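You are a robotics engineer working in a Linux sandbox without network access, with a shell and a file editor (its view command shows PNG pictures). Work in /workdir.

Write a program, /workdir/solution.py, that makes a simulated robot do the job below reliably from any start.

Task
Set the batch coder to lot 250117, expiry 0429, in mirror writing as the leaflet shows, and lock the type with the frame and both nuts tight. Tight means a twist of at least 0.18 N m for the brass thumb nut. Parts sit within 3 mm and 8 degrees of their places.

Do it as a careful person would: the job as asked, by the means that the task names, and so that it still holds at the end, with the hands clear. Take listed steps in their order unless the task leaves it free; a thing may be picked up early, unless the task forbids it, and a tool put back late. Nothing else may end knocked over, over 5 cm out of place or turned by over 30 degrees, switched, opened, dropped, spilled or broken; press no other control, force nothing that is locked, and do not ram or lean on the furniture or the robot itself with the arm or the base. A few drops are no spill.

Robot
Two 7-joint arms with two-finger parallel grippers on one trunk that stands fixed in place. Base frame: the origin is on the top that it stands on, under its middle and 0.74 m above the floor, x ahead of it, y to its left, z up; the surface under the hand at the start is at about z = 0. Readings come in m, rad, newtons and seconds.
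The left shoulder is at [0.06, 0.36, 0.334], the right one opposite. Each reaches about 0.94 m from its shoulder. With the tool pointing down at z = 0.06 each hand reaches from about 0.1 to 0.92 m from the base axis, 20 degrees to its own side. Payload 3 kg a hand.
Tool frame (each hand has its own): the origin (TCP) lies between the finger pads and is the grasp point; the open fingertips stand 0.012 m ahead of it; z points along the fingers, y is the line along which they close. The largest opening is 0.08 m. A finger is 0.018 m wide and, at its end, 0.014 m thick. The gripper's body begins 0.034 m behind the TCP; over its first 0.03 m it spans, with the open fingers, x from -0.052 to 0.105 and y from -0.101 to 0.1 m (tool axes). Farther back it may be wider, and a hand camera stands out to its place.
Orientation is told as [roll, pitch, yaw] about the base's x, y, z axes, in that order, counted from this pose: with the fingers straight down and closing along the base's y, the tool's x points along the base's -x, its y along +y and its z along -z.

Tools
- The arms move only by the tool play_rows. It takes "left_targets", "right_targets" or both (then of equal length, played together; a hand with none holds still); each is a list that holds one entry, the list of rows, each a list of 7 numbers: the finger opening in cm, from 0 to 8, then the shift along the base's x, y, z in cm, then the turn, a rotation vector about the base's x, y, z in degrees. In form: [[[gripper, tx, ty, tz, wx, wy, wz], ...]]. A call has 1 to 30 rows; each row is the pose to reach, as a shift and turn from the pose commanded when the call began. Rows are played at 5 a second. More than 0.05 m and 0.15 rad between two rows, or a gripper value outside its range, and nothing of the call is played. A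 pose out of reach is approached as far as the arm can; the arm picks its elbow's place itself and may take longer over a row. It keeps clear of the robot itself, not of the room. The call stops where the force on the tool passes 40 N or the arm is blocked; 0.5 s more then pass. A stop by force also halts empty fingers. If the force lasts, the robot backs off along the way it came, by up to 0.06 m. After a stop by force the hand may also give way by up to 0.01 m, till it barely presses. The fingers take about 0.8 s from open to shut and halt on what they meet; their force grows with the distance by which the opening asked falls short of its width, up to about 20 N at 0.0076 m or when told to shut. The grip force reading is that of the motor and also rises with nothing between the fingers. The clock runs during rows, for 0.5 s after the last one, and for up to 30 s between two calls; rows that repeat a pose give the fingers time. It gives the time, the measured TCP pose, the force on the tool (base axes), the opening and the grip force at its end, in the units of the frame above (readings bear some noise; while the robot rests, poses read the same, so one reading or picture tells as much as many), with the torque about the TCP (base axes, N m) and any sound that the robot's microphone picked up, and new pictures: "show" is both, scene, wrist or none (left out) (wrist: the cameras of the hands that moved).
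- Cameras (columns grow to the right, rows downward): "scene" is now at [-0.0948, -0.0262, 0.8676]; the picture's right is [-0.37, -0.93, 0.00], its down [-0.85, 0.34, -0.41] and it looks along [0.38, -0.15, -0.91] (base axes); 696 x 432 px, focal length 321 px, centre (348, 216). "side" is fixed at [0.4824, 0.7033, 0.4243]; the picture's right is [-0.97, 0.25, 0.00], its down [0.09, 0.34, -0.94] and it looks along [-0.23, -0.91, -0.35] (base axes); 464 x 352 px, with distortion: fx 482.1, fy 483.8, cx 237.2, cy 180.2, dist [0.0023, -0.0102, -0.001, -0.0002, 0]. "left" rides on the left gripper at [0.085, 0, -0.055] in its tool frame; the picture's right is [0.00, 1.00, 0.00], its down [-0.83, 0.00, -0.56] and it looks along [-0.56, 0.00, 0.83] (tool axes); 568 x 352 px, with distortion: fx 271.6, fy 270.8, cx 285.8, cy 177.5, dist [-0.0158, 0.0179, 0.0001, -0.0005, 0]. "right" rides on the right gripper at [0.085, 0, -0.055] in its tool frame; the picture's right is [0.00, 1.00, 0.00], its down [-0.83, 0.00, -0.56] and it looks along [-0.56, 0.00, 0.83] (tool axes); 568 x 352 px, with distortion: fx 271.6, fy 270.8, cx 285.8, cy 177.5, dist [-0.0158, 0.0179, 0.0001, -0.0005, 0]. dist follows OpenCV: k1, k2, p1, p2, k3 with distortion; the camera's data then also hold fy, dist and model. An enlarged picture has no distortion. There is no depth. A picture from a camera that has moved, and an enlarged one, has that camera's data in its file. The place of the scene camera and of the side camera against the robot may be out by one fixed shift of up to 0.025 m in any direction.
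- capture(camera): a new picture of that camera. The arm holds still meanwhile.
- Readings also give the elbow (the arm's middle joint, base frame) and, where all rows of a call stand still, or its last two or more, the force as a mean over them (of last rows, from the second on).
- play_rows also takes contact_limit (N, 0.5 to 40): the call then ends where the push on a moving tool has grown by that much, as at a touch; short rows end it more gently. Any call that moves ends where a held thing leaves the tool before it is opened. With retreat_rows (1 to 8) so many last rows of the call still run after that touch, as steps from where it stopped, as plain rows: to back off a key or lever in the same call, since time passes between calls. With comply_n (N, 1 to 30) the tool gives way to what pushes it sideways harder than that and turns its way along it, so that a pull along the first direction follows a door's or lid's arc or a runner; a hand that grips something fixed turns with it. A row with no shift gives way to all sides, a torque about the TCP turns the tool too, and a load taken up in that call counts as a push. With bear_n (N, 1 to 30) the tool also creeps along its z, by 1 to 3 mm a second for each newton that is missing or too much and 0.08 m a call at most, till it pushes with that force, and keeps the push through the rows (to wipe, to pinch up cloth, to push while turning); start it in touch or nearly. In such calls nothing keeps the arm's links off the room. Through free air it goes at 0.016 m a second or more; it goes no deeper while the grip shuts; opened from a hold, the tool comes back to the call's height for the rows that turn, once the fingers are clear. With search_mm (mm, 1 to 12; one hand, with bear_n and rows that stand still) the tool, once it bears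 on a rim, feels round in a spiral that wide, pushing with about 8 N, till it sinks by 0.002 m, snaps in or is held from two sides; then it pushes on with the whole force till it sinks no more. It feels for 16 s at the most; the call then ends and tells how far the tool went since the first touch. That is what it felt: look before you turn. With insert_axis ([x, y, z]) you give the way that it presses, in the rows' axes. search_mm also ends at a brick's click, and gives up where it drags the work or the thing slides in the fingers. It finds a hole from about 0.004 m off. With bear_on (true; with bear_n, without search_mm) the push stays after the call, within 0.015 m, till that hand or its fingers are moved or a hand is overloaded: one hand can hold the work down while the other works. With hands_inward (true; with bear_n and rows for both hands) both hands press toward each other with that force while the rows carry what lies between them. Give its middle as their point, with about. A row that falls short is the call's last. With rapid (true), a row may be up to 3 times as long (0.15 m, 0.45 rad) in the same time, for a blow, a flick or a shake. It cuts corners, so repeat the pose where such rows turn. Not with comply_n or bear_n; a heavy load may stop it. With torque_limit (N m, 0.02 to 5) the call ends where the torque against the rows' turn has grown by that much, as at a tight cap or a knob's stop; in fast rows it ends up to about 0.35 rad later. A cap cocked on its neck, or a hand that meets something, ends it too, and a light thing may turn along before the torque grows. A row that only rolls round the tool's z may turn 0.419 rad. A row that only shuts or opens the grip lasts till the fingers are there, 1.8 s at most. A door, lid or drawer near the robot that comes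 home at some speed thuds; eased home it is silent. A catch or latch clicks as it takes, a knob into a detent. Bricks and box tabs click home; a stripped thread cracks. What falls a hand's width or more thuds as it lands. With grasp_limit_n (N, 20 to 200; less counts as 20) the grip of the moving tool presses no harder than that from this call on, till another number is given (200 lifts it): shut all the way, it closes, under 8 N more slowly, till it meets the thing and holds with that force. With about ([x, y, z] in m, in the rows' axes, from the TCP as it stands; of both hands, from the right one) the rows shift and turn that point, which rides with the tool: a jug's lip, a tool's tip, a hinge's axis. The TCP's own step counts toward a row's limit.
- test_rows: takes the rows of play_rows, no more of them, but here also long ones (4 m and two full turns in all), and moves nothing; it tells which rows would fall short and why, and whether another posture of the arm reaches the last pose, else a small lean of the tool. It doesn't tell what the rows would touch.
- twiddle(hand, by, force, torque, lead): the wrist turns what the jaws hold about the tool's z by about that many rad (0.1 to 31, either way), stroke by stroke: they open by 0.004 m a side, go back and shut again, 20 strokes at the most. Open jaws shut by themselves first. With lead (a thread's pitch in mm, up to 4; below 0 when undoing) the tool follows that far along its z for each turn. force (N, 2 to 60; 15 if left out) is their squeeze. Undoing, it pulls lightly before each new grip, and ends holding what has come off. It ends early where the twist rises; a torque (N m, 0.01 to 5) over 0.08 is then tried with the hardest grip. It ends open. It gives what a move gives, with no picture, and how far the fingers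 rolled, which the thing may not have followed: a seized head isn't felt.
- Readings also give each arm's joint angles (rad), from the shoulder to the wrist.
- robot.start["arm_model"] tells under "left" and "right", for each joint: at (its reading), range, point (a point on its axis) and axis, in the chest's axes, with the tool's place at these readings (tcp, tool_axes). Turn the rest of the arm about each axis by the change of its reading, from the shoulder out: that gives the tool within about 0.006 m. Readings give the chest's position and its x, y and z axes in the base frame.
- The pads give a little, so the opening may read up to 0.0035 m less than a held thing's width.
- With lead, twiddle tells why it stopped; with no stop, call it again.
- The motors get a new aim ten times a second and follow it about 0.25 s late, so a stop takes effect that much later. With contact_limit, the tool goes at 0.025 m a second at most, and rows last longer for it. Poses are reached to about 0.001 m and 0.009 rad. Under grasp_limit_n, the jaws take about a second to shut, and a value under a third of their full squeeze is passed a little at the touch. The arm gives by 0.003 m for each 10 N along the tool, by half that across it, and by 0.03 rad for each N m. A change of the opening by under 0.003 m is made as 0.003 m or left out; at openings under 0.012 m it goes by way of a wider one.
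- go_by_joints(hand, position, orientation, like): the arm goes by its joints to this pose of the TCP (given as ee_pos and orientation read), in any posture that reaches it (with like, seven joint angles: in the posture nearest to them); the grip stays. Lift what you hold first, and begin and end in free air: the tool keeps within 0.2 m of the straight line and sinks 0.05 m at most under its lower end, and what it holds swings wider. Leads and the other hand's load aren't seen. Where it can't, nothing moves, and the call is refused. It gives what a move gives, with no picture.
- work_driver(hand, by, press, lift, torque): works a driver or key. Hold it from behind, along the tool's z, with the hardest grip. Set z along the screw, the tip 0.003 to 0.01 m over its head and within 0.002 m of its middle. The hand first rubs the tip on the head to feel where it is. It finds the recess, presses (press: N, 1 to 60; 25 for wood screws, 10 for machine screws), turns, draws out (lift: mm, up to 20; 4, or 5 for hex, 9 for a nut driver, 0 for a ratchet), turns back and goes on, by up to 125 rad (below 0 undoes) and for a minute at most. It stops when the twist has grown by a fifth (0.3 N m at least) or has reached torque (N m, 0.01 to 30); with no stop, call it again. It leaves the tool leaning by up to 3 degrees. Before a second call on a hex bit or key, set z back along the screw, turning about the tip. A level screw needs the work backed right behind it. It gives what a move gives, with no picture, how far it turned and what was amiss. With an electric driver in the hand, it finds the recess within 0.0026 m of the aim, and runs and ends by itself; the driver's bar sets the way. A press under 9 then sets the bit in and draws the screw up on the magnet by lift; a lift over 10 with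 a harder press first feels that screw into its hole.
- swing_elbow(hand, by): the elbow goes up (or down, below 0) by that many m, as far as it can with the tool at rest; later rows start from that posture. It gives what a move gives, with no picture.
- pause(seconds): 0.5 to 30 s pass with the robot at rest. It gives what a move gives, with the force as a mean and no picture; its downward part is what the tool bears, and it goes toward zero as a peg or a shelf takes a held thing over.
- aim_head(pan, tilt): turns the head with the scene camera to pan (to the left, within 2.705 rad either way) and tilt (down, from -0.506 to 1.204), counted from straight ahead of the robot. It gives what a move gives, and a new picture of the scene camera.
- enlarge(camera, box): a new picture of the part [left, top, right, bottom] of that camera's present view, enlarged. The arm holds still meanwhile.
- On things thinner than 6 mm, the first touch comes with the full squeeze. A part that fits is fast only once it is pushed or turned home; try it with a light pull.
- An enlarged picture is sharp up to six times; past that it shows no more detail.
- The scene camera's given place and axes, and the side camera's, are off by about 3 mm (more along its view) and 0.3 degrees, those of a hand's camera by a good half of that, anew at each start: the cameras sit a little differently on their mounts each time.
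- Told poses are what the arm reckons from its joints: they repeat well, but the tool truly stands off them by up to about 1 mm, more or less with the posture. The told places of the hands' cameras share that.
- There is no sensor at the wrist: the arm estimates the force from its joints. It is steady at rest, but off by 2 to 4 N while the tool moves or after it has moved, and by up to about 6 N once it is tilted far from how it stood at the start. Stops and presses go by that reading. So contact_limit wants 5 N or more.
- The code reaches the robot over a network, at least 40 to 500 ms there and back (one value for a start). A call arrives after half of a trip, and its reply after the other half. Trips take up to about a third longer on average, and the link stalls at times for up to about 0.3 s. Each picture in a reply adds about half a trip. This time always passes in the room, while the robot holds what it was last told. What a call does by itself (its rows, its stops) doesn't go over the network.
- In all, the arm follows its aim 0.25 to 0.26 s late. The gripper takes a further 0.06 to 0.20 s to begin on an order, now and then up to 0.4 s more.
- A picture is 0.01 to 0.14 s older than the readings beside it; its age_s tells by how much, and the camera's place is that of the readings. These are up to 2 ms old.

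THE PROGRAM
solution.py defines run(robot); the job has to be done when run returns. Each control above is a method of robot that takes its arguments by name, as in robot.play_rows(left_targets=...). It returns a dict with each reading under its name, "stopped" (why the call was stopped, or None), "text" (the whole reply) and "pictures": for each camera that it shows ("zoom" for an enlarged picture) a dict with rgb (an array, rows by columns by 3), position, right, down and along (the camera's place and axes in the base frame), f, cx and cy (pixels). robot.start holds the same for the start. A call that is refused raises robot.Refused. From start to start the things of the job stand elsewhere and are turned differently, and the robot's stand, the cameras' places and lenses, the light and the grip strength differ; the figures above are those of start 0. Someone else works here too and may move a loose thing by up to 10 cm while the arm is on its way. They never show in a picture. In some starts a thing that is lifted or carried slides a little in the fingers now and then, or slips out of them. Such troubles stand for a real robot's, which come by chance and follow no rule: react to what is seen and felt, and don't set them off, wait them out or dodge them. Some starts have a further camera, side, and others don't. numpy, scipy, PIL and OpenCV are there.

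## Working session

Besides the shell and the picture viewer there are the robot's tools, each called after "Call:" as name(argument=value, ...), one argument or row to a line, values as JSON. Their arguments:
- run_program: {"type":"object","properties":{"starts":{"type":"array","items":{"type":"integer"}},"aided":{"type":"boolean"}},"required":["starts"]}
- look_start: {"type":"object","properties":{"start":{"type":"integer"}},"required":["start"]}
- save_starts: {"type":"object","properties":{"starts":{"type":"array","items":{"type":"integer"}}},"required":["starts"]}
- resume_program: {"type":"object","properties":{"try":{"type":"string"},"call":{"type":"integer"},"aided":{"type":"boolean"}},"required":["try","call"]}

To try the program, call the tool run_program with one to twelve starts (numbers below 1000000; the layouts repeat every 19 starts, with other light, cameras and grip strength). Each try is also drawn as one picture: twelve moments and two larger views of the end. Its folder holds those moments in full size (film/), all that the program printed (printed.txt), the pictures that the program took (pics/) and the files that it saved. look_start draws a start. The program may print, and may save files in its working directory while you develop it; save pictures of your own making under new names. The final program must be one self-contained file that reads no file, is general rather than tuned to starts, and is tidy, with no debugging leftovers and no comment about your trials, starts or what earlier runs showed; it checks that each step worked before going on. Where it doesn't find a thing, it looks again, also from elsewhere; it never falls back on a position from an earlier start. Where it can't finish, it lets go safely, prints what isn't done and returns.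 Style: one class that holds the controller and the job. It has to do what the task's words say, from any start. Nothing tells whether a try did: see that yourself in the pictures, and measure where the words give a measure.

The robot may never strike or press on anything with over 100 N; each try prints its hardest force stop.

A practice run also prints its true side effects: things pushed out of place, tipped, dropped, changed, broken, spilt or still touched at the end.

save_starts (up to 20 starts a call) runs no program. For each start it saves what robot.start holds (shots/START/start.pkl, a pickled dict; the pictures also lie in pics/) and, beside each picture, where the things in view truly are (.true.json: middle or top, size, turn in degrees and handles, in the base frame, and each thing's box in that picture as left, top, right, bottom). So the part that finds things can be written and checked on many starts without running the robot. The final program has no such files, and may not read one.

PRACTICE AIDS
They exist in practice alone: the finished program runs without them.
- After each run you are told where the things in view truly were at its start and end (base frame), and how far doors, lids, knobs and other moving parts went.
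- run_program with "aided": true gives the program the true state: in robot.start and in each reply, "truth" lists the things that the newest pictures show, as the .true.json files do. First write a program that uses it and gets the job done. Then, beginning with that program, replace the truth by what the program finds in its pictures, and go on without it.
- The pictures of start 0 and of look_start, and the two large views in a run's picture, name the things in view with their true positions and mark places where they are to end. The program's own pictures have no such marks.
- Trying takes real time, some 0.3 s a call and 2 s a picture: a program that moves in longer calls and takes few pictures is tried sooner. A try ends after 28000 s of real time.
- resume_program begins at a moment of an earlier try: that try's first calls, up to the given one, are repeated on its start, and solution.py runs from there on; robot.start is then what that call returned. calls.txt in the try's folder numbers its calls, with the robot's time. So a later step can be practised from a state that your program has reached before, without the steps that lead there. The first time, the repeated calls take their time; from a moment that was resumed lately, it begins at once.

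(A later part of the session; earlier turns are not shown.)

```bash
cd /workdir && cat src/f_job.py
```

```text
# ---------------------------------------------------------------- the controller and the job

SURVEY = [(430, 170, 280, 25), (360, 250, 270, 35)]  # x, y to the hand's own side, z, pitch
FURTHER_SURVEY = [(330, 60, 230, 30), (500, 100, 240, 30), (470, 350, 260, 30), (380, 360, 250, 40)]
FRAME_SEAT, NUT_SEAT = 6.0, 17.0  # the heights of their tops over the holder, once they are home
HOLDER_TOP = BOARD_HIGH + HOLDER_HIGH
TOP_CORNERS = corners(BLOCK) * [1, 1, 0]
TRIES = 6


class BatchCoder:
    """One arm works at a time, and the other waits aside. A step that goes wrong raises RuntimeError."""

    def __init__(self, robot):
        self.robot, self.readings = robot, robot.start
        self.arm, self.other = (arm_of(robot.start, hand) for hand in SIDES)
        self.aim, self.opening, self.held = self.pose(), 80.0, None
        self.board = self.leaflet = self.holder = self.frame = None
        self.things, self.fitted = [], []
        self.chance = np.random.default_rng(0)

    def run(self):
        todo = [("finding the holder and the frame", self.find_bench)]
        todo += [(f"type {k + 1}, a {pocket.figure}", self.set_type, pocket) for k, pocket in enumerate(POCKETS)]
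        todo += [("the frame", self.set_frame)]
        todo += [(f"nut {k + 1}", self.set_nut, np.array([x, 0, 0])) for k, x in enumerate((-STUD_X, STUD_X))]
        while todo and self.attempt(*todo[0]):
            todo.pop(0)
        self.attempt("clearing the hands", self.clear_hands)
        print("Not done: " + "; ".join(step[0] for step in todo) if todo else "The coder is set and locked.")

    def attempt(self, name, step, *arguments):
        for count in range(TRIES):
            try:
                if count:
                    self.recover()
                step(*arguments)
                return True
            except (RuntimeError, self.robot.Refused) as trouble:
                print(f"Trouble with {name}: {trouble}")
        return False

    def recover(self):
        """Lay down what is held, and see anew where everything is."""
        self.let_go()
        if self.frame:
            self.look_over([self.look() for _ in self.stops(SURVEY)])

    def let_go(self):
        if self.held:
            self.move(raised(self.aim, LOW_WAY))
            self.put_down()
        else:
            self.grip(max(self.opening, min(80, self.width() + 4)))
            self.move(raised(self.aim, LOW_WAY))

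    def clear_hands(self):
        self.let_go()
        self.park()

    # ------------------------------------------------------------ moving

    def pose(self):
        return told_pose(self.readings, self.arm.hand)

    def width(self):
        return 1000 * self.readings[f"{self.arm.hand}_width"]

    def note(self, readings, aim):
        """Take in the end of a move toward an aim. Gives why it was stopped, or None."""
        self.readings = readings
        stopped = readings["stopped"] or ("the arm fell short" if "out of reach" in readings["text"] else None)
        self.aim = self.pose() if stopped or aim is None else aim
        if self.held and self.width() < self.held.width - 3:
            self.held = None
            raise RuntimeError("it slipped out of the fingers")
        return stopped

    def play(self, poses, openings=None, **options):
        """Play rows through the poses. Gives why they were stopped, or None."""
        for first in range(0, len(poses), 30):
            some = poses[first:first + 30]
            targets = {f"{self.arm.hand}_targets": [as_rows(self.aim, some, openings or self.opening)]}
            stopped = self.note(self.robot.play_rows(**targets, **options), None if "bear_n" in options else some[-1])
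            if stopped:
                return stopped
        return None

    def follow(self, poses):
        """Go through free air. The readings scatter about the pose commanded, so they only mend its reckoning."""
        stopped = self.play(poses)
        miss = six(inverse(self.aim) @ self.pose())
        if stopped or length(miss[:3]) > 6 or length(miss[3:]) > 4:
            self.aim = self.pose()
            raise RuntimeError(stopped or "the arm strayed")
        self.aim = self.aim @ from_six(0.3 * miss)

    def move(self, pose):
        self.follow(steps(self.aim, pose))

    def feel(self, pose, limit=9):
        """Move slowly till something is touched. Gives how far from the pose the hand ends."""
        self.play(steps(self.aim, pose, stride=5), contact_limit=limit)
        return length(place(pose) - place(self.pose()))

    def grip(self, opening):
        self.opening = opening
        self.play([self.aim], grasp_limit_n=50)

    def travel(self, pose):
        """Go over everything to a pose: low and by rows where that leaves the arm in good postures."""
        solids = PALM + fingers(self.opening or self.width())
        if self.held:
            solids += posed(self.held.pose, self.held.thing.part.boxes)
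        task = (self.arm, np.array(self.readings[f"{self.arm.hand}_joint angles"]), self.aim, pose, solids,
                self.obstacles())
        if (way := way_by_rows(*task)) and self.rows_reach(way):
            return self.follow(way)
        if way := way_by_joints(*task):
            first, last, joints = way
            self.move(first)
            if self.hop(last, joints) and self.rows_reach(steps(last, pose)):
                return self.move(pose)
        self.arm.barred.append(pose)
        raise RuntimeError("no way is free")

    def rows_reach(self, poses):
        rows = as_rows(self.aim, poses[::-(len(poses) // 25 + 1)][::-1], self.opening)
        try:
            return "fall short" not in self.robot.test_rows(**{f"{self.arm.hand}_targets": [rows]})["text"]
        except self.robot.Refused:
            return False

    def hop(self, pose, joints):
        """Go by the joints. Gives whether the hand got there."""
        orientation = Rotation.from_matrix((pose @ FINGERS_DOWN)[:3, :3]).as_euler("xyz")
        try:
            readings = self.robot.go_by_joints(hand=self.arm.hand, position=(place(pose) / 1000).tolist(),
                                               orientation=orientation.tolist(), like=joints.tolist())
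        except self.robot.Refused:
            return False
        return not self.note(readings, pose)

    def park(self):
        self.travel(hand_pose((450, 310 * self.arm.side, 510)))

    def use(self, arm):
        """Let an arm take over."""
        if arm is not self.arm:
            self.park()
            self.arm, self.other = arm, self.arm
            self.aim, self.opening = self.pose(), min(80.0, self.width())

    # ------------------------------------------------------------ what stands where

    def fitted_boxes(self, *parts):
        return [solid for part, pose in self.fitted if part in parts for solid in posed(self.holder @ pose, part.boxes)]

    def holder_boxes(self):
        return posed(self.holder, [BLOCK, *STUDS]) + self.fitted_boxes(TYPE, FRAME, NUT)

    def loose_boxes(self, grow=0.0, but=None):
        return [solid for thing in self.things if thing is not but for solid in posed(thing.pose, thing.part.boxes, grow)]

    def frame_boxes(self):
        """The frame while it lies loose."""
        return [] if self.frame.pose is None else posed(self.frame.pose, FRAME.boxes)

    def obstacles(self, but=None):
        if not self.frame:
            return self.arm.bounds + [box((0, 900), (-900, 900), (0, 100)), box((520, 900), (-900, 900), (0, 170))]
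        return ([TABLE, *self.arm.bounds] + posed(self.board, [BOARD, *RAILS, *TRAYS.boxes]) + self.holder_boxes()
                + posed(self.leaflet, LEAFLET.boxes, 1.5) + self.loose_boxes(but=but)
                + (self.frame_boxes() if but is not self.frame else []))

    def supports(self):
        solids = posed(self.holder, [BLOCK]) + self.fitted_boxes(FRAME) + self.frame_boxes()
        return sorted(solids + posed(self.board, [BOARD]) + [TABLE], key=top_of, reverse=True)

    def warm_fixtures(self):
        """What has the colour of the loose things without being one."""
        return (posed(self.board, TRAYS.boxes, 2) + posed(self.leaflet, LEAFLET.boxes, 1)
                + posed(self.holder, STUDS, 2) + posed(np.eye(4), self.fitted_boxes(TYPE, NUT), 2))

    # ------------------------------------------------------------ looking

    def look(self, points=None):
        """A picture from the working hand: all that its camera sees, or enlarged round some points."""
        camera = self.arm.camera
        centre = half = camera.size / 2
        if points is not None:
            camera.pose = self.pose() @ camera.mount @ camera.error
            pixels = project(camera, points)
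            half = half * np.clip((np.ptp(pixels, axis=0) / camera.size).max(), 1 / 6, 1)
            centre = np.clip((pixels.min(0) + pixels.max(0)) / 2, half, camera.size - half)
        window = np.rint(np.r_[centre - half, centre + half]).astype(int).tolist()
        picture = self.robot.enlarge(camera=self.arm.hand, box=window)["pictures"]["zoom"]
        view = lens_of(picture)
        view.hand_pose, view.told, view.pose = view.pose @ inverse(camera.mount), view.pose, view.pose @ camera.error
        view.smooth = cv2.GaussianBlur(np.float32(picture["rgb"]), (0, 0), 0.7)
        view.blockers, view.tint = posed(view.hand_pose, fingers(self.width()), 1.0), camera.tint
        return view

    def stops(self, stops):
        """Take each hand in turn to the stops on its side, the working hand first."""
        for arm in (self.arm, self.other):
            self.use(arm)
            self.opening = 80.0
            for x, y, z, pitch in stops:
                pose = hand_pose((x, y * arm.side, z), pitch=pitch)
                if can_reach(arm, pose):
                    self.travel(pose)
                    yield arm

    def find_bench(self):
        self.holder, self.frame, views = None, None, []
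        self.use(self.other)
        for arm in self.stops(SURVEY):
            views.append((arm.camera, self.look()))
            arm.camera.tint = np.median(chroma(views[-1][1]))
        self.locate_holder([view for _, view in views])
        for arm in (self.arm, self.other):
            self.calibrate(arm)
        for camera, view in views:
            view.pose = view.told @ camera.error
        self.look_over([view for _, view in views])

    def look_over(self, views):
        """Find the large parts in some wide views, and then go and look for the small ones."""
        board, share = locate(views, TRAYS, at(320, 0, BOARD_HIGH + RIM_HIGH), range(-8, 9), (120, 200),
                              [5, 5, 0.01, 0.01, 0.01, 2])
        if share < 0.3:
            raise RuntimeError("the board is not found")
        self.board, self.leaflet = board, locate_leaflet(views, board)
        self.arm.bounds = self.other.bounds = bounds(board[1, 3], 590)
        self.locate_holder(views)
        if not self.fitted_boxes(FRAME):
            self.locate_frame(views)
        self.survey(SURVEY)

    def locate_holder(self, views):
        yaws, flips = range(0, 180, 3), (0, 180)
        if self.holder is not None:
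            yaws, flips = heading(self.holder[:3, 0]) + np.arange(-60, 61, 3), (0,)
        pose, share = locate(views, holder_with(self.fitted), at(320, 0, HOLDER_TOP), yaws, (200, 300),
                             [5, 5, 1, 0.5, 0.5, 3], flips)
        if share < 0.3:
            raise RuntimeError("the holder is not found")
        self.holder = level(pose, HOLDER_TOP)

    def locate_frame(self, views):
        pose, share = locate(views, FRAME, at(350, 0, 21), range(0, 180, 3), (220, 350), [5, 5, 1, 0.5, 0.5, 3],
                             (0, 180), self.holder_boxes())
        if share < 0.4:
            raise RuntimeError("the frame is not found")
        self.frame = Record(part=FRAME, stance="frame", pose=pose, ground=BOARD_HIGH, figure=None, looks=0)

    def calibrate(self, arm):
        """Find how a camera truly sits on its hand, from the holder as seen from three sides."""
        self.use(arm)
        sightings = []
        for yaw in (0, -90, -180):
            poses = (hand_pose(place(self.holder) + [x, 0, 100], arm.side * (yaw + off)) @ at(x=10)
                     for x in (0, 40) for off in (0, 20, -20))
            self.travel(first_of((pose for pose in poses if can_reach(arm, pose)), "the holder is out of reach"))
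            view = self.look(carry(self.holder, TOP_CORNERS))
            pose, share = fit([view], holder_with([]), self.holder, [5, 5, 5, 2, 2, 2], (5, 4, 3, 2, 1, 0.6, 0.4))
            if share < 0.4:
                raise RuntimeError("the holder is not where it was")
            sightings.append((view.told, inverse(view.pose) @ pose))

        def holder(numbers):
            return self.holder @ at(*numbers[6:8]) @ turn(Z, numbers[8])

        def misses(numbers):
            return np.concatenate([numbers[:6] / [2, 2, 2, 0.2, 0.2, 0.2]] + [
                six(inverse(holder(numbers)) @ told @ from_six(numbers) @ seen) / [0.3, 0.3, 0.3, 0.15, 0.15, 0.1]
                for told, seen in sightings])

        best = least_squares(misses, np.zeros(9))
        if np.abs(best.fun).max() > 12:
            raise RuntimeError("the views of the holder disagree")
        arm.camera.error, self.holder = from_six(best.x), holder(best.x)

    def survey(self, stops):
        for _ in self.stops(stops):
            self.scan()

    def scan(self):
        """Bring the list of loose things up to date with what the camera shows from where it stands."""
        view, tried = self.look(), []
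        tall = self.holder_boxes() + self.frame_boxes()
        self.things = [thing for thing in self.things if not has_gone(view, thing, tall)]
        while len(tried) < 25:
            spots = [spot for spot in warm_spots(view, self.warm_fixtures() + self.loose_boxes(4))
                     if unit(place(view.pose) - spot)[2] > 0.72 and in_picture(view, project(view, spot), 14)
                     and abs(spot[1]) < 570 and all(length(spot - other) > 8 for other in tried)]
            if not spots:
                break
            tried.append(spots[0])
            self.identify(spots[0])

    def identify(self, point):
        """Look closely at a place, and note what stands there in place of what was thought to."""
        self.things = [thing for thing in self.things if length((middle(thing.part, thing.pose) - point)[:2]) > 10]
        view = self.look(point + 24 * np.vstack([np.eye(3), -np.eye(3)]))
        thing = recognise(view, point, self.supports(), self.warm_fixtures() + self.loose_boxes(1))
        if thing:
            centre = middle(thing.part, thing.pose)
            self.things = [other for other in self.things if length(middle(other.part, other.pose) - centre) > 11]
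            self.things.append(thing)
        return thing

    def find(self, part, figure=None):
        """The loose thing to go for: one that is known to be right, else a type that has not been read."""
< truncated lines 318-330 >
...ng
        centre = middle(thing.part, thing.pose)
        yaw = heading(-thing.pose[:3, 2]) if "side" in thing.stance else yaw_of(grasp.pose)
        poses = (hand_pose(centre + above * Z, yaw + off) @ at(x=behind)
                 for above, behind in ((70, 0), (110, 0), (110, 50), (150, 120))
                 for off in (0, 45, -45, 90, -90, 135, -135, 180))
        self.travel(first_of((pose for pose in poses if has_room(pose, grasp.opening, 0, self.obstacles(), 5)
                              and can_reach(self.arm, pose)), "there is no room to look at it"))
        if thing is self.frame:
            return self.inspect_frame()
        seen = self.identify(centre)
        self.scan()
        if seen and seen.stance == thing.stance:
            seen.looks = thing.looks + 1
            seen.figure = seen.figure or (thing.figure if "side" in seen.stance else None)
        return seen

    def inspect_frame(self):
        pose, share = fit([self.look()], FRAME, self.frame.pose, [4, 4, 1, 1, 1, 2], (5, 3, 2, 1, 0.6),
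                          self.holder_boxes() + self.loose_boxes(1))
        if share < 0.5:
            raise RuntimeError("the frame is not where it was")
        self.frame.pose = pose
        self.scan()
        return self.frame

    def look_at_work(self, points):
        """Measure where the holder stands, and how the held thing sits in the fingers."""
        part = self.held.thing.part
        own = [corners(solid) for solid in posed(self.pose() @ self.held.pose, part.boxes, 4)]
        view = self.look(np.vstack([carry(self.holder, points), *own]))
        pose, share = refit_held(view, part, view.hand_pose @ self.held.pose, self.fitted_boxes(TYPE))
        if share < 0.3:
            raise RuntimeError("it does not show in the fingers as it should")
        self.held.pose = inverse(view.hand_pose) @ pose
        pose, share = fit([view], holder_with(self.fitted), self.holder, [2, 2, 0.5, 0.2, 0.2, 0.7],
                          (3, 2, 1.2, 0.7, 0.5), posed(pose, part.boxes, 1.5))
        if share < 0.3:
            raise RuntimeError("the holder is not where it was")
        self.holder = level(pose, pose[2, 3])

    # ------------------------------------------------------------ picking up and putting down

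    def choose_grasp(self, thing, goals):
        for grasp in ranked_grasps(thing, goals, self.obstacles(but=thing), (self.arm, self.other)):
            return grasp
        self.arm.barred, self.other.barred = [], []
        raise RuntimeError("there is no room to take hold of it")

    def take(self, part, figure, seats):
        """Pick up a thing so that it can be fitted, after standing it up or moving it if need be.

        seats are the poses on the holder that it may have. Gives the one to go for.
        """
        for _ in range(16):
            goals = [self.holder @ seat for seat in seats]
            thing = self.frame if part is FRAME else self.find(part, figure)
            seen = self.inspect(thing, self.choose_grasp(thing, goals))
            if not seen or seen.part is not part or length(middle(part, seen.pose) - middle(part, thing.pose)) > 25:
                continue
            if seen.figure != figure and (seen.figure or seen.stance == "upright"):
                continue
            grasp = self.choose_grasp(seen, goals)
            if grasp.arm is not self.arm or not self.pick(seen, grasp):
                continue
            if grasp.use == "fit":
                return inverse(self.holder) @ grasp.goal
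            self.put_down(goals, grasp.use == "tilt")
        raise RuntimeError("it could not be brought into a good hold")

    def pick(self, thing, grasp):
        """Take hold of a thing and lift it. Gives whether that worked; a grasp that failed is not tried again."""
        self.opening = grasp.opening
        self.travel(at(z=35) @ grasp.pose)
        if self.rows_reach(steps(self.aim, grasp.pose, stride=12)) and self.feel(grasp.pose) < 2.5:
            self.grip(0)
        if self.opening or not grasp.width - 3.5 < self.width() < grasp.span + 1:
            self.grip(grasp.opening)
            self.move(raised(self.aim, grasp.pose[2, 3] + 35))
            self.arm.barred.append(grasp.pose)
            return False
        self.held = Record(thing=thing, pose=grasp.held, width=min(self.width(), grasp.width))
        self.things = [other for other in self.things if other is not thing]
        if thing is self.frame:
            thing.pose = None
        self.move(at(z=35) @ self.aim)
        return True

    def put_down(self, goals=(), tilt=False):
        """Set the held thing on a free part of the board; with goals, where it can be taken in a better way."""
        held, pitch = self.held, upright_pitch(inverse(self.aim))
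        if tilt:
            pitch = LOWEST_PITCH if held.thing.stance == "on its head" else max(LOWEST_PITCH, upright_pitch(held.pose))
        pose, thing = first_of(itertools.chain(self.landings(pitch, goals), self.landings(pitch, ())),
                               "there is no room to put it down")
        self.travel(at(z=20) @ pose)
        if self.feel(at(z=-0.7) @ pose, 7) > 8:
            raise RuntimeError("it met something on the way down")
        self.release(min(80, held.width + 12), 45)
        if thing.part is FRAME:
            self.frame = thing
        else:
            self.things.append(thing)

    def landings(self, pitch, goals):
        """The hand's poses in which the held thing would rest on the board, each with the thing as it would stand."""
        part, held, obstacles = self.held.thing.part, self.held.pose, self.obstacles()
        standing = [solid for solid in obstacles if top_of(solid) > BOARD_HIGH + 1]
        spots = carry(self.board, lattice(120, 300, 15).reshape(-1, 3))
        room = np.min([distance(spots, solid) for solid in standing], 0)
        cost = length(spots - [400, 150 * self.arm.side, 0]) / 100 - np.minimum(room, 50) / 10
        for spot in spots[np.argsort(cost)][:150:3]:
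            for yaw in sorted(range(0, 360, 30), key=lambda yaw: abs(twist(self.arm, hand_pose(spot, yaw)) + 45)):
                landed = resting(part, hand_pose(spot, yaw, pitch) @ held, spot, BOARD_HIGH)
                pose, flat = landed @ inverse(held), resting(part, settled(landed), spot, BOARD_HIGH)
                if (effort(self.arm, pose) > 2.5 or clearance(posed(landed, part.boxes), standing) < 8
                        or not has_room(pose, self.held.width + 12, BOARD_HIGH, obstacles, 2)
                        or not can_reach(self.arm, pose)):
                    continue
                thing = Record(**{**vars(self.held.thing), "pose": flat, "stance": stance_of(part, flat),
                                  "ground": BOARD_HIGH, "looks": 0})
                if not goals or any(ranked_grasps(thing, goals, obstacles, (self.arm, self.other), limit=3)):
                    yield pose, thing

    def release(self, opening, rise):
        self.held = None
        self.grip(opening)
        self.move(at(z=rise) @ self.aim)

    # ------------------------------------------------------------ fitting

    def hand_for(self, pose):
        """The hand's pose that gives the held thing this pose on the holder."""
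        return self.holder @ pose @ inverse(self.held.pose)

    def height_over(self, seat):
        return (inverse(self.holder @ seat) @ self.pose() @ self.held.pose)[2, 3]

    def bring(self, seat, high, low, points):
        """Bring the held thing over its seat, and look at it from two heights."""
        self.travel(self.hand_for(at(z=high) @ seat))
        self.look_at_work(TOP_CORNERS)
        self.move(self.hand_for(at(z=low + 12) @ seat))
        if self.feel(self.hand_for(at(z=low) @ seat)) > 3:
            raise RuntimeError("it met something over the holder")
        self.look_at_work(points)

    def set_type(self, pocket):
        seats = [pocket.pose @ turn(Z, flip) for flip in ((0, 180) if pocket.figure == "0" else (0,))]
        seat = self.take(TYPE, pocket.figure, seats)
        around = carry(pocket.pose, corners(box((-25, 25), (-20, 20), (POCKET_DEEP, POCKET_DEEP))))
        self.bring(seat, 45, 13, around)
        for count in range(4):
            self.move(self.hand_for(at(*self.chance.normal(0, 0.3 * count, 2), POCKET_DEEP + 1.5) @ seat))
            self.play([self.aim] * 3, bear_n=8, search_mm=3, insert_axis=[0, 0, -1])
            if self.height_over(seat) < 1.5:
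                break
            self.move(at(z=14 - self.height_over(seat)) @ self.aim)
            self.look_at_work(around)
        else:
            raise RuntimeError("it does not go into its pocket")
        self.release(self.width() + 3.5, 30)
        view = self.look(carry(self.holder @ seat, corners(box((-14, 14), (-14, 14), (15, 30)))))
        figure, match, pose = read_figure(view, self.holder @ seat, 2.0)
        if match < 0.55 or figure != pocket.figure or figure != "0" and pose[:3, 1] @ self.holder[:3, 1] < 0:
            raise RuntimeError("its figure does not show in the pocket")
        self.fitted.append((TYPE, pocket.pose))

    def set_frame(self):
        seat = self.take(FRAME, None, [at(z=FRAME_SEAT)])
        on_studs = STUD_HIGH + FRAME_THICK - FRAME_SEAT
        self.bring(seat, 60, on_studs + 5, TOP_CORNERS)
        for count in range(8):
            if self.feel(self.hand_for(seat), 6) > 5:
                self.wiggle(0.8 + 0.2 * count)
                self.feel(at(z=-self.height_over(seat)) @ self.aim, 8)
            if self.height_over(seat) < 2:
                break
            self.move(at(z=on_studs + 5 - self.height_over(seat)) @ self.aim)
            self.look_at_work(TOP_CORNERS)
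        else:
            raise RuntimeError("it does not go over the studs")
        self.release(FRAME_WIDE + 8, 70)
        pose, share = fit([self.look()], FRAME, self.holder @ seat, [2, 2, 3, 2, 2, 1],
                          blockers=self.fitted_boxes(TYPE) + posed(self.holder, STUDS, 1))
        if share < 0.4 or np.abs(six(inverse(self.holder @ seat) @ pose)).max() > 2.5:
            raise RuntimeError("it does not lie flat on the holder")
        self.fitted.append((FRAME, seat))

    def wiggle(self, span):
        """Press lightly and circle, so that the frame's holes find the studs."""
        pressed = at(z=-1.6) @ self.aim
        angles = np.linspace(0, 6 * np.pi, 18)
        circle = [at(radius * np.cos(angle), radius * np.sin(angle)) @ turned_about(
            place(pressed), turn(Z, 0.5 * np.sin(1.7 * angle)), pressed)
            for angle, radius in zip(angles, span * np.linspace(0.4, 1.2, 18))]
        self.play([pressed, *circle, pressed])

    def set_nut(self, stud):
        seat = at(*stud + NUT_SEAT * Z)
        if not any(part is NUT and length(place(pose) - place(seat)) < 1 for part, pose in self.fitted):
            self.start_nut(stud)
            self.fitted.append((NUT, seat))
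        self.screw_nut(stud)

    def stroke_ways(self, stud):
        """For each arm and each way round: a cost, the arm, and the yaws on the holder between which it turns a nut."""
        for arm, flip in itertools.product((self.arm, self.other), (0, 180)):
            yaws = np.add((80, -8) if stud[0] < 0 else (8, -80), flip)  # so the fingers pass the types
            poses = [self.holder @ hand_pose(stud + NUT_SEAT * Z, yaw) for yaw in np.linspace(*yaws, 5)]
            if can_reach(arm, *poses):
                yield max(effort(arm, pose) for pose in poses) + 0.8 * (arm is not self.arm), arm, yaws

    def start_nut(self, stud):
        """Slide a nut over the tip of a stud."""
        self.take(NUT, None, [at(*stud + NUT_SEAT * Z) @ turn(Z, yaw) for yaw in range(0, 360, 30)])
        yaws = [yaws[0] for _, arm, yaws in sorted(self.stroke_ways(stud), key=lambda way: way[0]) if arm is self.arm]
        yaw = (yaws + [-self.arm.side * 45 - heading(self.holder[:3, 0])])[0]
        self.held.pose = self.held.pose @ turn(Z, -yaw_of(FINGERS_DOWN @ self.held.pose))
        on_tip = at(*stud + (STUD_HIGH + NUT_HIGH) * Z) @ turn(Z, yaw)
        around = stud + corners(box((-30, 30), (-30, 30), (FRAME_SEAT, FRAME_SEAT)))
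        self.bring(on_tip, 30, 4, around)
        for count in range(4):
            self.move(self.hand_for(at(*self.chance.normal(0, 0.3 * count, 2), 1.5) @ on_tip))
            self.play([self.aim] * 3, bear_n=6, search_mm=2.5, insert_axis=[0, 0, -1])
            if -8 < self.height_over(on_tip) < -2.5:
                break
            self.move(at(z=5 - self.height_over(on_tip)) @ self.aim)
            self.look_at_work(around)
        else:
            raise RuntimeError("it does not go onto its stud")
        self.release(33, 0)

    def look_at_nut(self, nut):
        view = self.look(carry(nut, corners(box((-22, 22), (-22, 22), (-14, 2)))))
        pose, share = fit([view], NUT, nut, [1.5, 1.5, 2, 0.2, 0.2, 0.1], (3, 2, 1.2, 0.7, 0.5),
                          alike=self.fitted_boxes(TYPE))
        if share < 0.3:
            raise RuntimeError("the nut does not show on its stud")
        return at(*place(pose)) @ turn(Z, heading(self.holder[:3, 0]))

    def screw_nut(self, stud):
        """Turn a nut down, stroke by stroke, till the twist has twice passed the limit with the nut on the frame."""
        _, arm, (first, last) = first_of(sorted(self.stroke_ways(stud), key=lambda way: way[0]), "it is out of reach")
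        nut, grasp = self.holder @ at(*stud + (NUT_SEAT + 6) * Z), hand_pose([0, 0, PAD - 1], first)
        if arm is not self.arm or length(six(inverse(nut @ grasp) @ self.aim)) > 10:
            self.move(raised(self.aim, LOW_WAY))
            self.use(arm)
            self.opening = 33.0
            self.travel(at(z=20) @ nut @ grasp)
            nut = self.look_at_nut(nut)
            if self.feel(nut @ grasp) > 2.5:
                raise RuntimeError("the fingers met something beside the nut")
        firm = on_seat = 0
        for _ in range(45):
            nut = self.look_at_nut(nut)
            on_seat = on_seat + 1 if nut[2, 3] - self.holder[2, 3] < NUT_SEAT + 1 else 0
            if on_seat and firm >= 3 or on_seat > 14:
                return self.move(at(z=60) @ self.aim)
            self.move(nut @ grasp)
            firm = firm + 1 if self.strokes(last - first, 1 if on_seat or firm else 3) else 0
        raise RuntimeError("the nut does not come down")

    def strokes(self, angle, count):
        """Grip, turn, open and go back, so many times. Gives whether the twist passed that of a tight nut."""
        arc = [self.aim @ turn(Z, -share * angle) for share in np.linspace(0, 1, 5)]
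        stopped = self.play((arc + arc[::-1]) * count, ([0] * 5 + [self.opening] * 5) * count, torque_limit=1.4 * TIGHT)
        if stopped:
            self.grip(self.opening)
            self.move(arc[0])
        return bool(stopped) and "torque" in stopped


def run(robot):
    BatchCoder(robot).run()
```

```bash
cd /workdir && sed -n 312,335p src/f_job.py; cat src/a_geometry.py src/b_shapes.py
```

```text
            self.things = [other for other in self.things if length(middle(other.part, other.pose) - centre) > 11]
            self.things.append(thing)
        return thing

    def find(self, part, figure=None):
        """The loose thing to go for: one that is known to be right, else a type that has not been read."""
        for stops in ([], SURVEY, FURTHER_SURVEY):
            if stops:
                self.survey(stops)
            options = [thing for thing in self.things if thing.part is part and (
                thing.figure == figure or thing.figure is None and (thing.stance != "upright" or thing.looks < 2))]
            if options:
                return min(options, key=lambda thing: (thing.figure != figure, thing.stance != "upright", -thing.score))
        raise RuntimeError("none is to be seen")

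    def inspect(self, thing, grasp):
        """Look at a thing from close by. Gives what is there now, or None."""
        self.use(grasp.arm)
        self.opening = grasp.opening
        centre = middle(thing.part, thing.pose)
        yaw = heading(-thing.pose[:3, 2]) if "side" in thing.stance else yaw_of(grasp.pose)
        poses = (hand_pose(centre + above * Z, yaw + off) @ at(x=behind)
                 for above, behind in ((70, 0), (110, 0), (110, 50), (150, 120))
                 for off in (0, 45, -45, 90, -90, 135, -135, 180))
"""Sets the batch coder to lot 250117, expiry 0429, and locks the type with the frame and both nuts.

Lengths are in mm and angles in degrees, except where the robot is spoken to. A pose is a 4 x 4 matrix.
"""
import itertools
from types import SimpleNamespace as Record

import cv2
import numpy as np
from scipy.optimize import least_squares
from scipy.spatial.transform import Rotation

LOT, EXPIRY = "250117", "0429"
TIGHT = 0.18  # N m

# ---------------------------------------------------------------- poses and boxes

X, Y, Z = np.eye(3)
FINGERS_DOWN = np.diag([-1.0, 1.0, -1.0, 1.0])


def at(x=0.0, y=0.0, z=0.0):
    pose = np.eye(4)
    pose[:3, 3] = x, y, z
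    return pose


def turn(axis, degrees=1.0):
    pose = np.eye(4)
    pose[:3, :3] = cv2.Rodrigues(np.radians(np.multiply(axis, degrees), dtype=float))[0]
    return pose


def pose_of(metres, axes):
    """The pose with an origin and three axes as the robot tells them."""
    pose = at(*np.multiply(metres, 1000))
    pose[:3, :3] = Rotation.from_matrix(np.transpose(axes)).as_matrix()
    return pose


def inverse(pose):
    return np.linalg.inv(pose)


def place(pose):
    return pose[:3, 3]


def carry(pose, points):
    return np.asarray(points, float) @ pose[:3, :3].T + pose[:3, 3]


def turn_between(a, b):
    """The rotation vector, in the base's axes, that takes pose a to pose b."""
    return Rotation.from_matrix(b[:3, :3] @ a[:3, :3].T).as_rotvec(degrees=True)


def six(pose):
    """A pose as its shift and its rotation vector."""
    return np.r_[place(pose), turn_between(np.eye(4), pose)]


def from_six(numbers):
    return at(*numbers[:3]) @ turn(numbers[3:6])


def heading(vector):
    return np.degrees(np.arctan2(vector[1], vector[0]))


def wrap(degrees):
    return (degrees + 180.0) % 360.0 - 180.0


def lean(pose):
    """The angle between a pose's z and the vertical."""
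    return np.degrees(np.arccos(np.clip(pose[2, 2], -1, 1)))


def level(pose, height):
    return at(*place(pose)[:2], height) @ turn(Z, heading(pose[:3, 0]))


def raised(pose, height):
    """A pose lifted to a height, unless it is higher."""
    return at(z=max(0, height - pose[2, 3])) @ pose


def length(vectors):
    return np.linalg.norm(vectors, axis=-1)


def unit(vectors):
    return vectors / (length(vectors)[..., None] + 1e-12)


def hand_pose(point, yaw=0.0, pitch=0.0):
    """Fingers down; the camera looks toward the heading yaw, and pitch raises it."""
    return at(*point) @ turn(Z, yaw) @ turn(Y, pitch) @ FINGERS_DOWN


def box(xs, ys, zs, pose=np.eye(4)):
    """A box is its middle's pose and its half sides."""
    spans = np.array([xs, ys, zs], float)
    return pose @ at(*spans.mean(1)), np.abs(spans[:, 1] - spans[:, 0]) / 2


def posed(pose, boxes, grow=0.0):
    return [(pose @ middle, half + grow) for middle, half in boxes]


def corners(solid):
    middle, half = solid
    return carry(middle, np.array(list(itertools.product((-1, 1), repeat=3))) * half)


def top_of(solid):
    middle, half = solid
    return middle[2, 3] + np.abs(middle[2, :3]) @ half


def distance(points, solid):
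    middle, half = solid
    return length(np.maximum(np.abs(carry(inverse(middle), points)) - half, 0))


def hidden(eye, points, boxes, reach=1.0):
    """Which lines from the eye to the points (reach times as long) pass through one of the boxes."""
    result = np.zeros(len(points), bool)
    for middle, half in boxes:
        origin = (eye - place(middle)) @ middle[:3, :3]
        way = (points - eye) @ middle[:3, :3] + 1e-9
        near, far = (-half - origin) / way, (half - origin) / way
        enter, leave = np.minimum(near, far).max(1), np.maximum(near, far).min(1)
        result |= (enter < leave) & (enter < reach) & (leave > 0)
    return result


def clearance(first, second):
    """The least gap between two lists of boxes, by their separating axes; below 0 where they overlap."""
    if not first or not second:
        return np.inf
    (pose_a, half_a), (pose_b, half_b) = (map(np.array, zip(*boxes)) for boxes in (first, second))
    offset = pose_b[None, :, :3, 3] - pose_a[:, None, :3, 3]
    rough = length(offset) - length(half_a)[:, None] - length(half_b)[None]
    i, j = np.nonzero(rough < 30)
    if not len(i):
        return rough.min()
    axes_a, axes_b = pose_a[i, :3, :3].swapaxes(1, 2), pose_b[j, :3, :3].swapaxes(1, 2)
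    crossed = unit(np.cross(axes_a[:, :, None], axes_b[:, None]).reshape(-1, 9, 3))
    axes = np.concatenate([axes_a, axes_b, crossed], 1)
    gaps = np.abs(np.einsum("nkc,nc->nk", axes, offset[i, j]))
    for sides, half in ((axes_a, half_a[i]), (axes_b, half_b[j])):
        gaps -= np.einsum("nks,ns->nk", np.abs(np.einsum("nkc,nsc->nks", axes, sides)), half)
    gaps[length(axes) < 0.99] = -np.inf
    return min(gaps.max(1).min(), 30.0)


# ---------------------------------------------------------------- the hand and the parts

TIP = 12.0  # how far the fingertips stand ahead of the tool's origin
PALM = [box((-20, 20), (-102, 102), (-34, -52)), box((-32, 32), (-102, 102), (-52, -100)),
        box((-28, -53), (-32, 32), (-42, -84)), box((-14, 14), (-15, 15), (-15, 15), at(90, 0, -62) @ turn(Y, -34)),
        box((30, 85), (-8, 8), (-60, -95)), box((-60, 60), (-60, 60), (-100, -260))]


def fingers(opening):
    boxes = []
    for side in (-1, 1):
        def across(inner, outer):
            return side * (opening / 2 + inner), side * (opening / 2 + outer)
        boxes += [box((-9, 9), across(0, 14), (-6, TIP - 3)), box((-6.5, 6.5), across(0, 14), (TIP - 3, TIP)),
                  box((-10, 10), across(9, 20), (-6, -15)), box((-11, 11), across(9, 26), (-15, -34))]
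    return boxes


WARM, BRASS, COOL, BLUE, LIGHT = np.float32([[1, 0, -1], [0.7, 0.4, -0.95], [-1, 0, 1], [0, 0.3, 0.7], [1 / 3] * 3])


def edge_points(start, end, first_face, second_face, colour, spacing):
    """Rows of [point, direction, the normals of the two faces that meet there, the colour that falls off there]."""
    start, end = np.array(start, float), np.array(end, float)
    count = max(3, int(length(end - start) / spacing))
    margin = min(0.2, 1.2 / length(end - start))
    return [[start + share * (end - start), unit(end - start), first_face, second_face, colour]
            for share in np.linspace(margin, 1 - margin, count)]


def box_edges(solid, rounding, colour, spacing=1.2):
    middle, half = solid
    half, rows = half - rounding, []
    for along, first, second in ((X, Y, Z), (Y, Z, X), (Z, X, Y)):
        for a, b in itertools.product((-1, 1), repeat=2):
            centre = place(middle) + (a * first + b * second) * half
            rows += edge_points(centre - along * half, centre + along * half, a * first, b * second, colour, spacing)
    return rows


def rim_edges(x, y, wide, deep, colour, hole=False, spacing=2.0):
    """The edges of a rectangular top face at z = 0, or of a hole in it."""
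    rows, half = [], np.array([wide, deep, 0]) / 2
    for out, along in ((X, Y), (-X, Y), (Y, X), (-Y, X)):
        centre = np.array([x, y, 0]) + out * half
        rows += edge_points(centre - along * half, centre + along * half, Z, -out if hole else out, colour, spacing)
    return rows


def circle_edges(radius, z, face, colour, hole=False):
    rows = []
    for angle in np.linspace(0, 2 * np.pi, int(radius * 5), endpoint=False):
        out = np.array([np.cos(angle), np.sin(angle), 0])
        rows.append([out * radius + z * Z, np.cross(Z, out), face, -out if hole else out, colour])
    return rows


def shape(boxes, outline=(), rims=(), rounding=0.0, covers=()):
    """Outline edges count where they bound the part in a picture; rims count wherever their top face shows.

    covers are boxes that go with the part and may hide its edges.
    """
    edges = np.array([*outline, *rims], float)
    return Record(boxes=boxes, edges=edges, is_rim=np.arange(len(edges)) >= len(outline), rounding=rounding,
                  covers=covers)


def posed_edges(pose, rows):
    return [[carry(pose, point), *(np.array(ways) @ pose[:3, :3].T), colour] for point, *ways, colour in rows]


# A type: origin under its foot, y toward the top of its figure.
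TYPE_WIDE, FOOT_LONG, FOOT_HIGH, BODY_LONG, TYPE_HIGH = 13.0, 22.0, 8.8, 17.2, 25.0
TYPE_BOXES = [box((-TYPE_WIDE / 2, TYPE_WIDE / 2), (-FOOT_LONG / 2, FOOT_LONG / 2), (0, FOOT_HIGH)),
              box((-TYPE_WIDE / 2, TYPE_WIDE / 2), (-BODY_LONG / 2, BODY_LONG / 2), (FOOT_HIGH - 2, TYPE_HIGH))]
TYPE = shape(TYPE_BOXES, outline=[row for solid in TYPE_BOXES for row in box_edges(solid, 0.8, WARM)], rounding=0.8)

# The holder: origin in the middle of its top, y toward the lot row. Mirror writing runs from +x to -x.
HOLDER_HIGH, POCKET_DEEP, POCKET_PITCH, ROW_Y, STUD_X, STUD_HIGH = 24.0, 8.0, 17.0, 16.0, 69.0, 17.5
POCKETS = [Record(figure=figure, pose=at(((len(text) - 1) / 2 - k) * POCKET_PITCH, y, -POCKET_DEEP))
           for text, y in ((LOT, ROW_Y), (EXPIRY, -ROW_Y)) for k, figure in enumerate(text)]
STUDS = [box((x - 3, x + 3), (-3, 3), (0, STUD_HIGH)) for x in (-STUD_X, STUD_X)]
BLOCK = box((-90, 90), (-42, 42), (-HOLDER_HIGH, 0))
HOLDER_RIMS = rim_edges(0, 0, 180, 84, COOL) + [row for pocket in POCKETS for row in rim_edges(
    *place(pocket.pose)[:2], 13.8, 22.8, BLUE, hole=True, spacing=1.5)]

# The frame: origin in the middle of its top, y toward the long window.
FRAME_WIDE, FRAME_THICK = 58.0, 5.0
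FRAME_HOLES = [(0, ROW_Y, 100, 18.2), (0, -ROW_Y, 66, 18.2), (STUD_X, 0, 6.9, 6.9), (-STUD_X, 0, 6.9, 6.9)]
FRAME = shape([box((-83, 83), (-FRAME_WIDE / 2, FRAME_WIDE / 2), (-FRAME_THICK, 0))],
              rims=rim_edges(0, 0, 166, FRAME_WIDE, LIGHT) + [
                  row for hole in FRAME_HOLES for row in rim_edges(*hole, LIGHT, hole=True)])

# A nut: origin in the middle of its top.
NUT_RADIUS, NUT_HIGH, KNURL_HIGH = 13.0, 11.0, 8.5
NUT = shape([box((-12.6, 12.6), (-5.2, 5.2), (-NUT_HIGH, 0), turn(Z, yaw)) for yaw in (0, 45, 90, 135)],
            outline=circle_edges(NUT_RADIUS, 0, Z, BRASS) + circle_edges(NUT_RADIUS, -KNURL_HIGH, -Z, BRASS),
            rims=circle_edges(3.3, 0, Z, LIGHT, hole=True))

# The board, known by the rims of its two trays: origin over its middle at their top, x away from the robot.
BOARD_HIGH, RIM_HIGH = 8.0, 4.5
BOARD = box((-150, 150), (-330, 330), (-RIM_HIGH - BOARD_HIGH, -RIM_HIGH))
RAILS = [box((50, 120), (y - 3, y + 3), (-RIM_HIGH, 3.5)) for y in (-50, 50)]
TRAYS = shape([box(xs, np.add(ys, y), (-RIM_HIGH, 0)) for y in (-216, 216) for xs, ys in (
    ((-102, -97), (-79, 79)), ((27, 32), (-79, 79)), ((-102, 32), (-79, -74)), ((-102, 32), (74, 79)))],
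    rims=[row for y in (-216, 216) for row in rim_edges(-35, y, 133.5, 158, WARM, spacing=4.0)
          + rim_edges(-35, y, 125, 150, WARM, hole=True, spacing=4.0)])

# The leaflet leans back behind the board: origin on the table under its lower edge, x away from the robot.
LEAFLET_BEHIND, LEAFLET_FACE = 176.0, at(0, 0, 7) @ turn(Y, -54)
LEAFLET = shape([box((-1, 325), (-222, 222), (-8, 0), LEAFLET_FACE)],
                rims=posed_edges(LEAFLET_FACE, rim_edges(160, 0, 320, 420, LIGHT, spacing=4.0)))


def holder_with(fitted):
    """The shape of the holder with some parts, each at its pose, on it."""
    rims, covers = HOLDER_RIMS, posed(np.eye(4), STUDS, 1)
    for part, pose in fitted:
        if part is FRAME:
            rims = rims + posed_edges(pose, FRAME.edges)
            covers += posed(pose, [box((-84, 84), (-30, 30), (-FRAME_THICK, -1))])
        else:
            covers += posed(pose, part.boxes, 1)
    return shape([BLOCK, *STUDS, *(solid for part, pose in fitted for solid in posed(pose, part.boxes))],
                 rims=rims, covers=covers)


def oval(x, y, wide, high):
    return [(x + wide * np.cos(angle), y + high * np.sin(angle)) for angle in np.linspace(0, 2 * np.pi, 25)]


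# The middle lines of the figures on the types, seen from above.
STROKES = {
    "0": [oval(0, 0, 3.7, 6)],
    "1": [[(2.6, 3), (-0.6, 6), (-0.6, -6)]],
    "2": [[(3.4, 3.5), (2.3, 5.3), (0, 6), (-2.4, 5.2), (-3.5, 2.8), (-2.8, 0.9), (3.5, -6), (-3.7, -6)]],
    "3": [[(3.1, 4), (2, 5.4), (0, 5.9), (-2.3, 5.1), (-3.2, 3), (-2.3, 0.9), (0, 0), (-2.6, -0.9), (-3.6, -3),
           (-2.6, -5.2), (0, -6.1), (2.3, -5.5), (3.5, -4.2)]],
    "4": [[(-1.8, -6), (-1.9, 6), (3.9, -2.4), (-3.8, -2.3)]],
    "5": [[(-3.2, 6), (2.6, 6), (2.8, 0.4), (0, 1.7), (-2.6, 0.7), (-3.7, -2), (-2.6, -4.9), (0, -6), (2.2, -5.4),
           (3.5, -4)]],
    "7": [[(3.6, 6), (-3.7, 6), (1.1, -6)]],
    "8": [oval(0, 3, 3.1, 2.9), oval(0, -3, 3.7, 3)],
    "9": [oval(0, 2.3, 3.65, 3.6), [(-3.7, 2.3), (-3.7, -2), (-2.7, -4.9), (0, -6.1), (2, -5.7), (3.3, -4.7)]],
}
```

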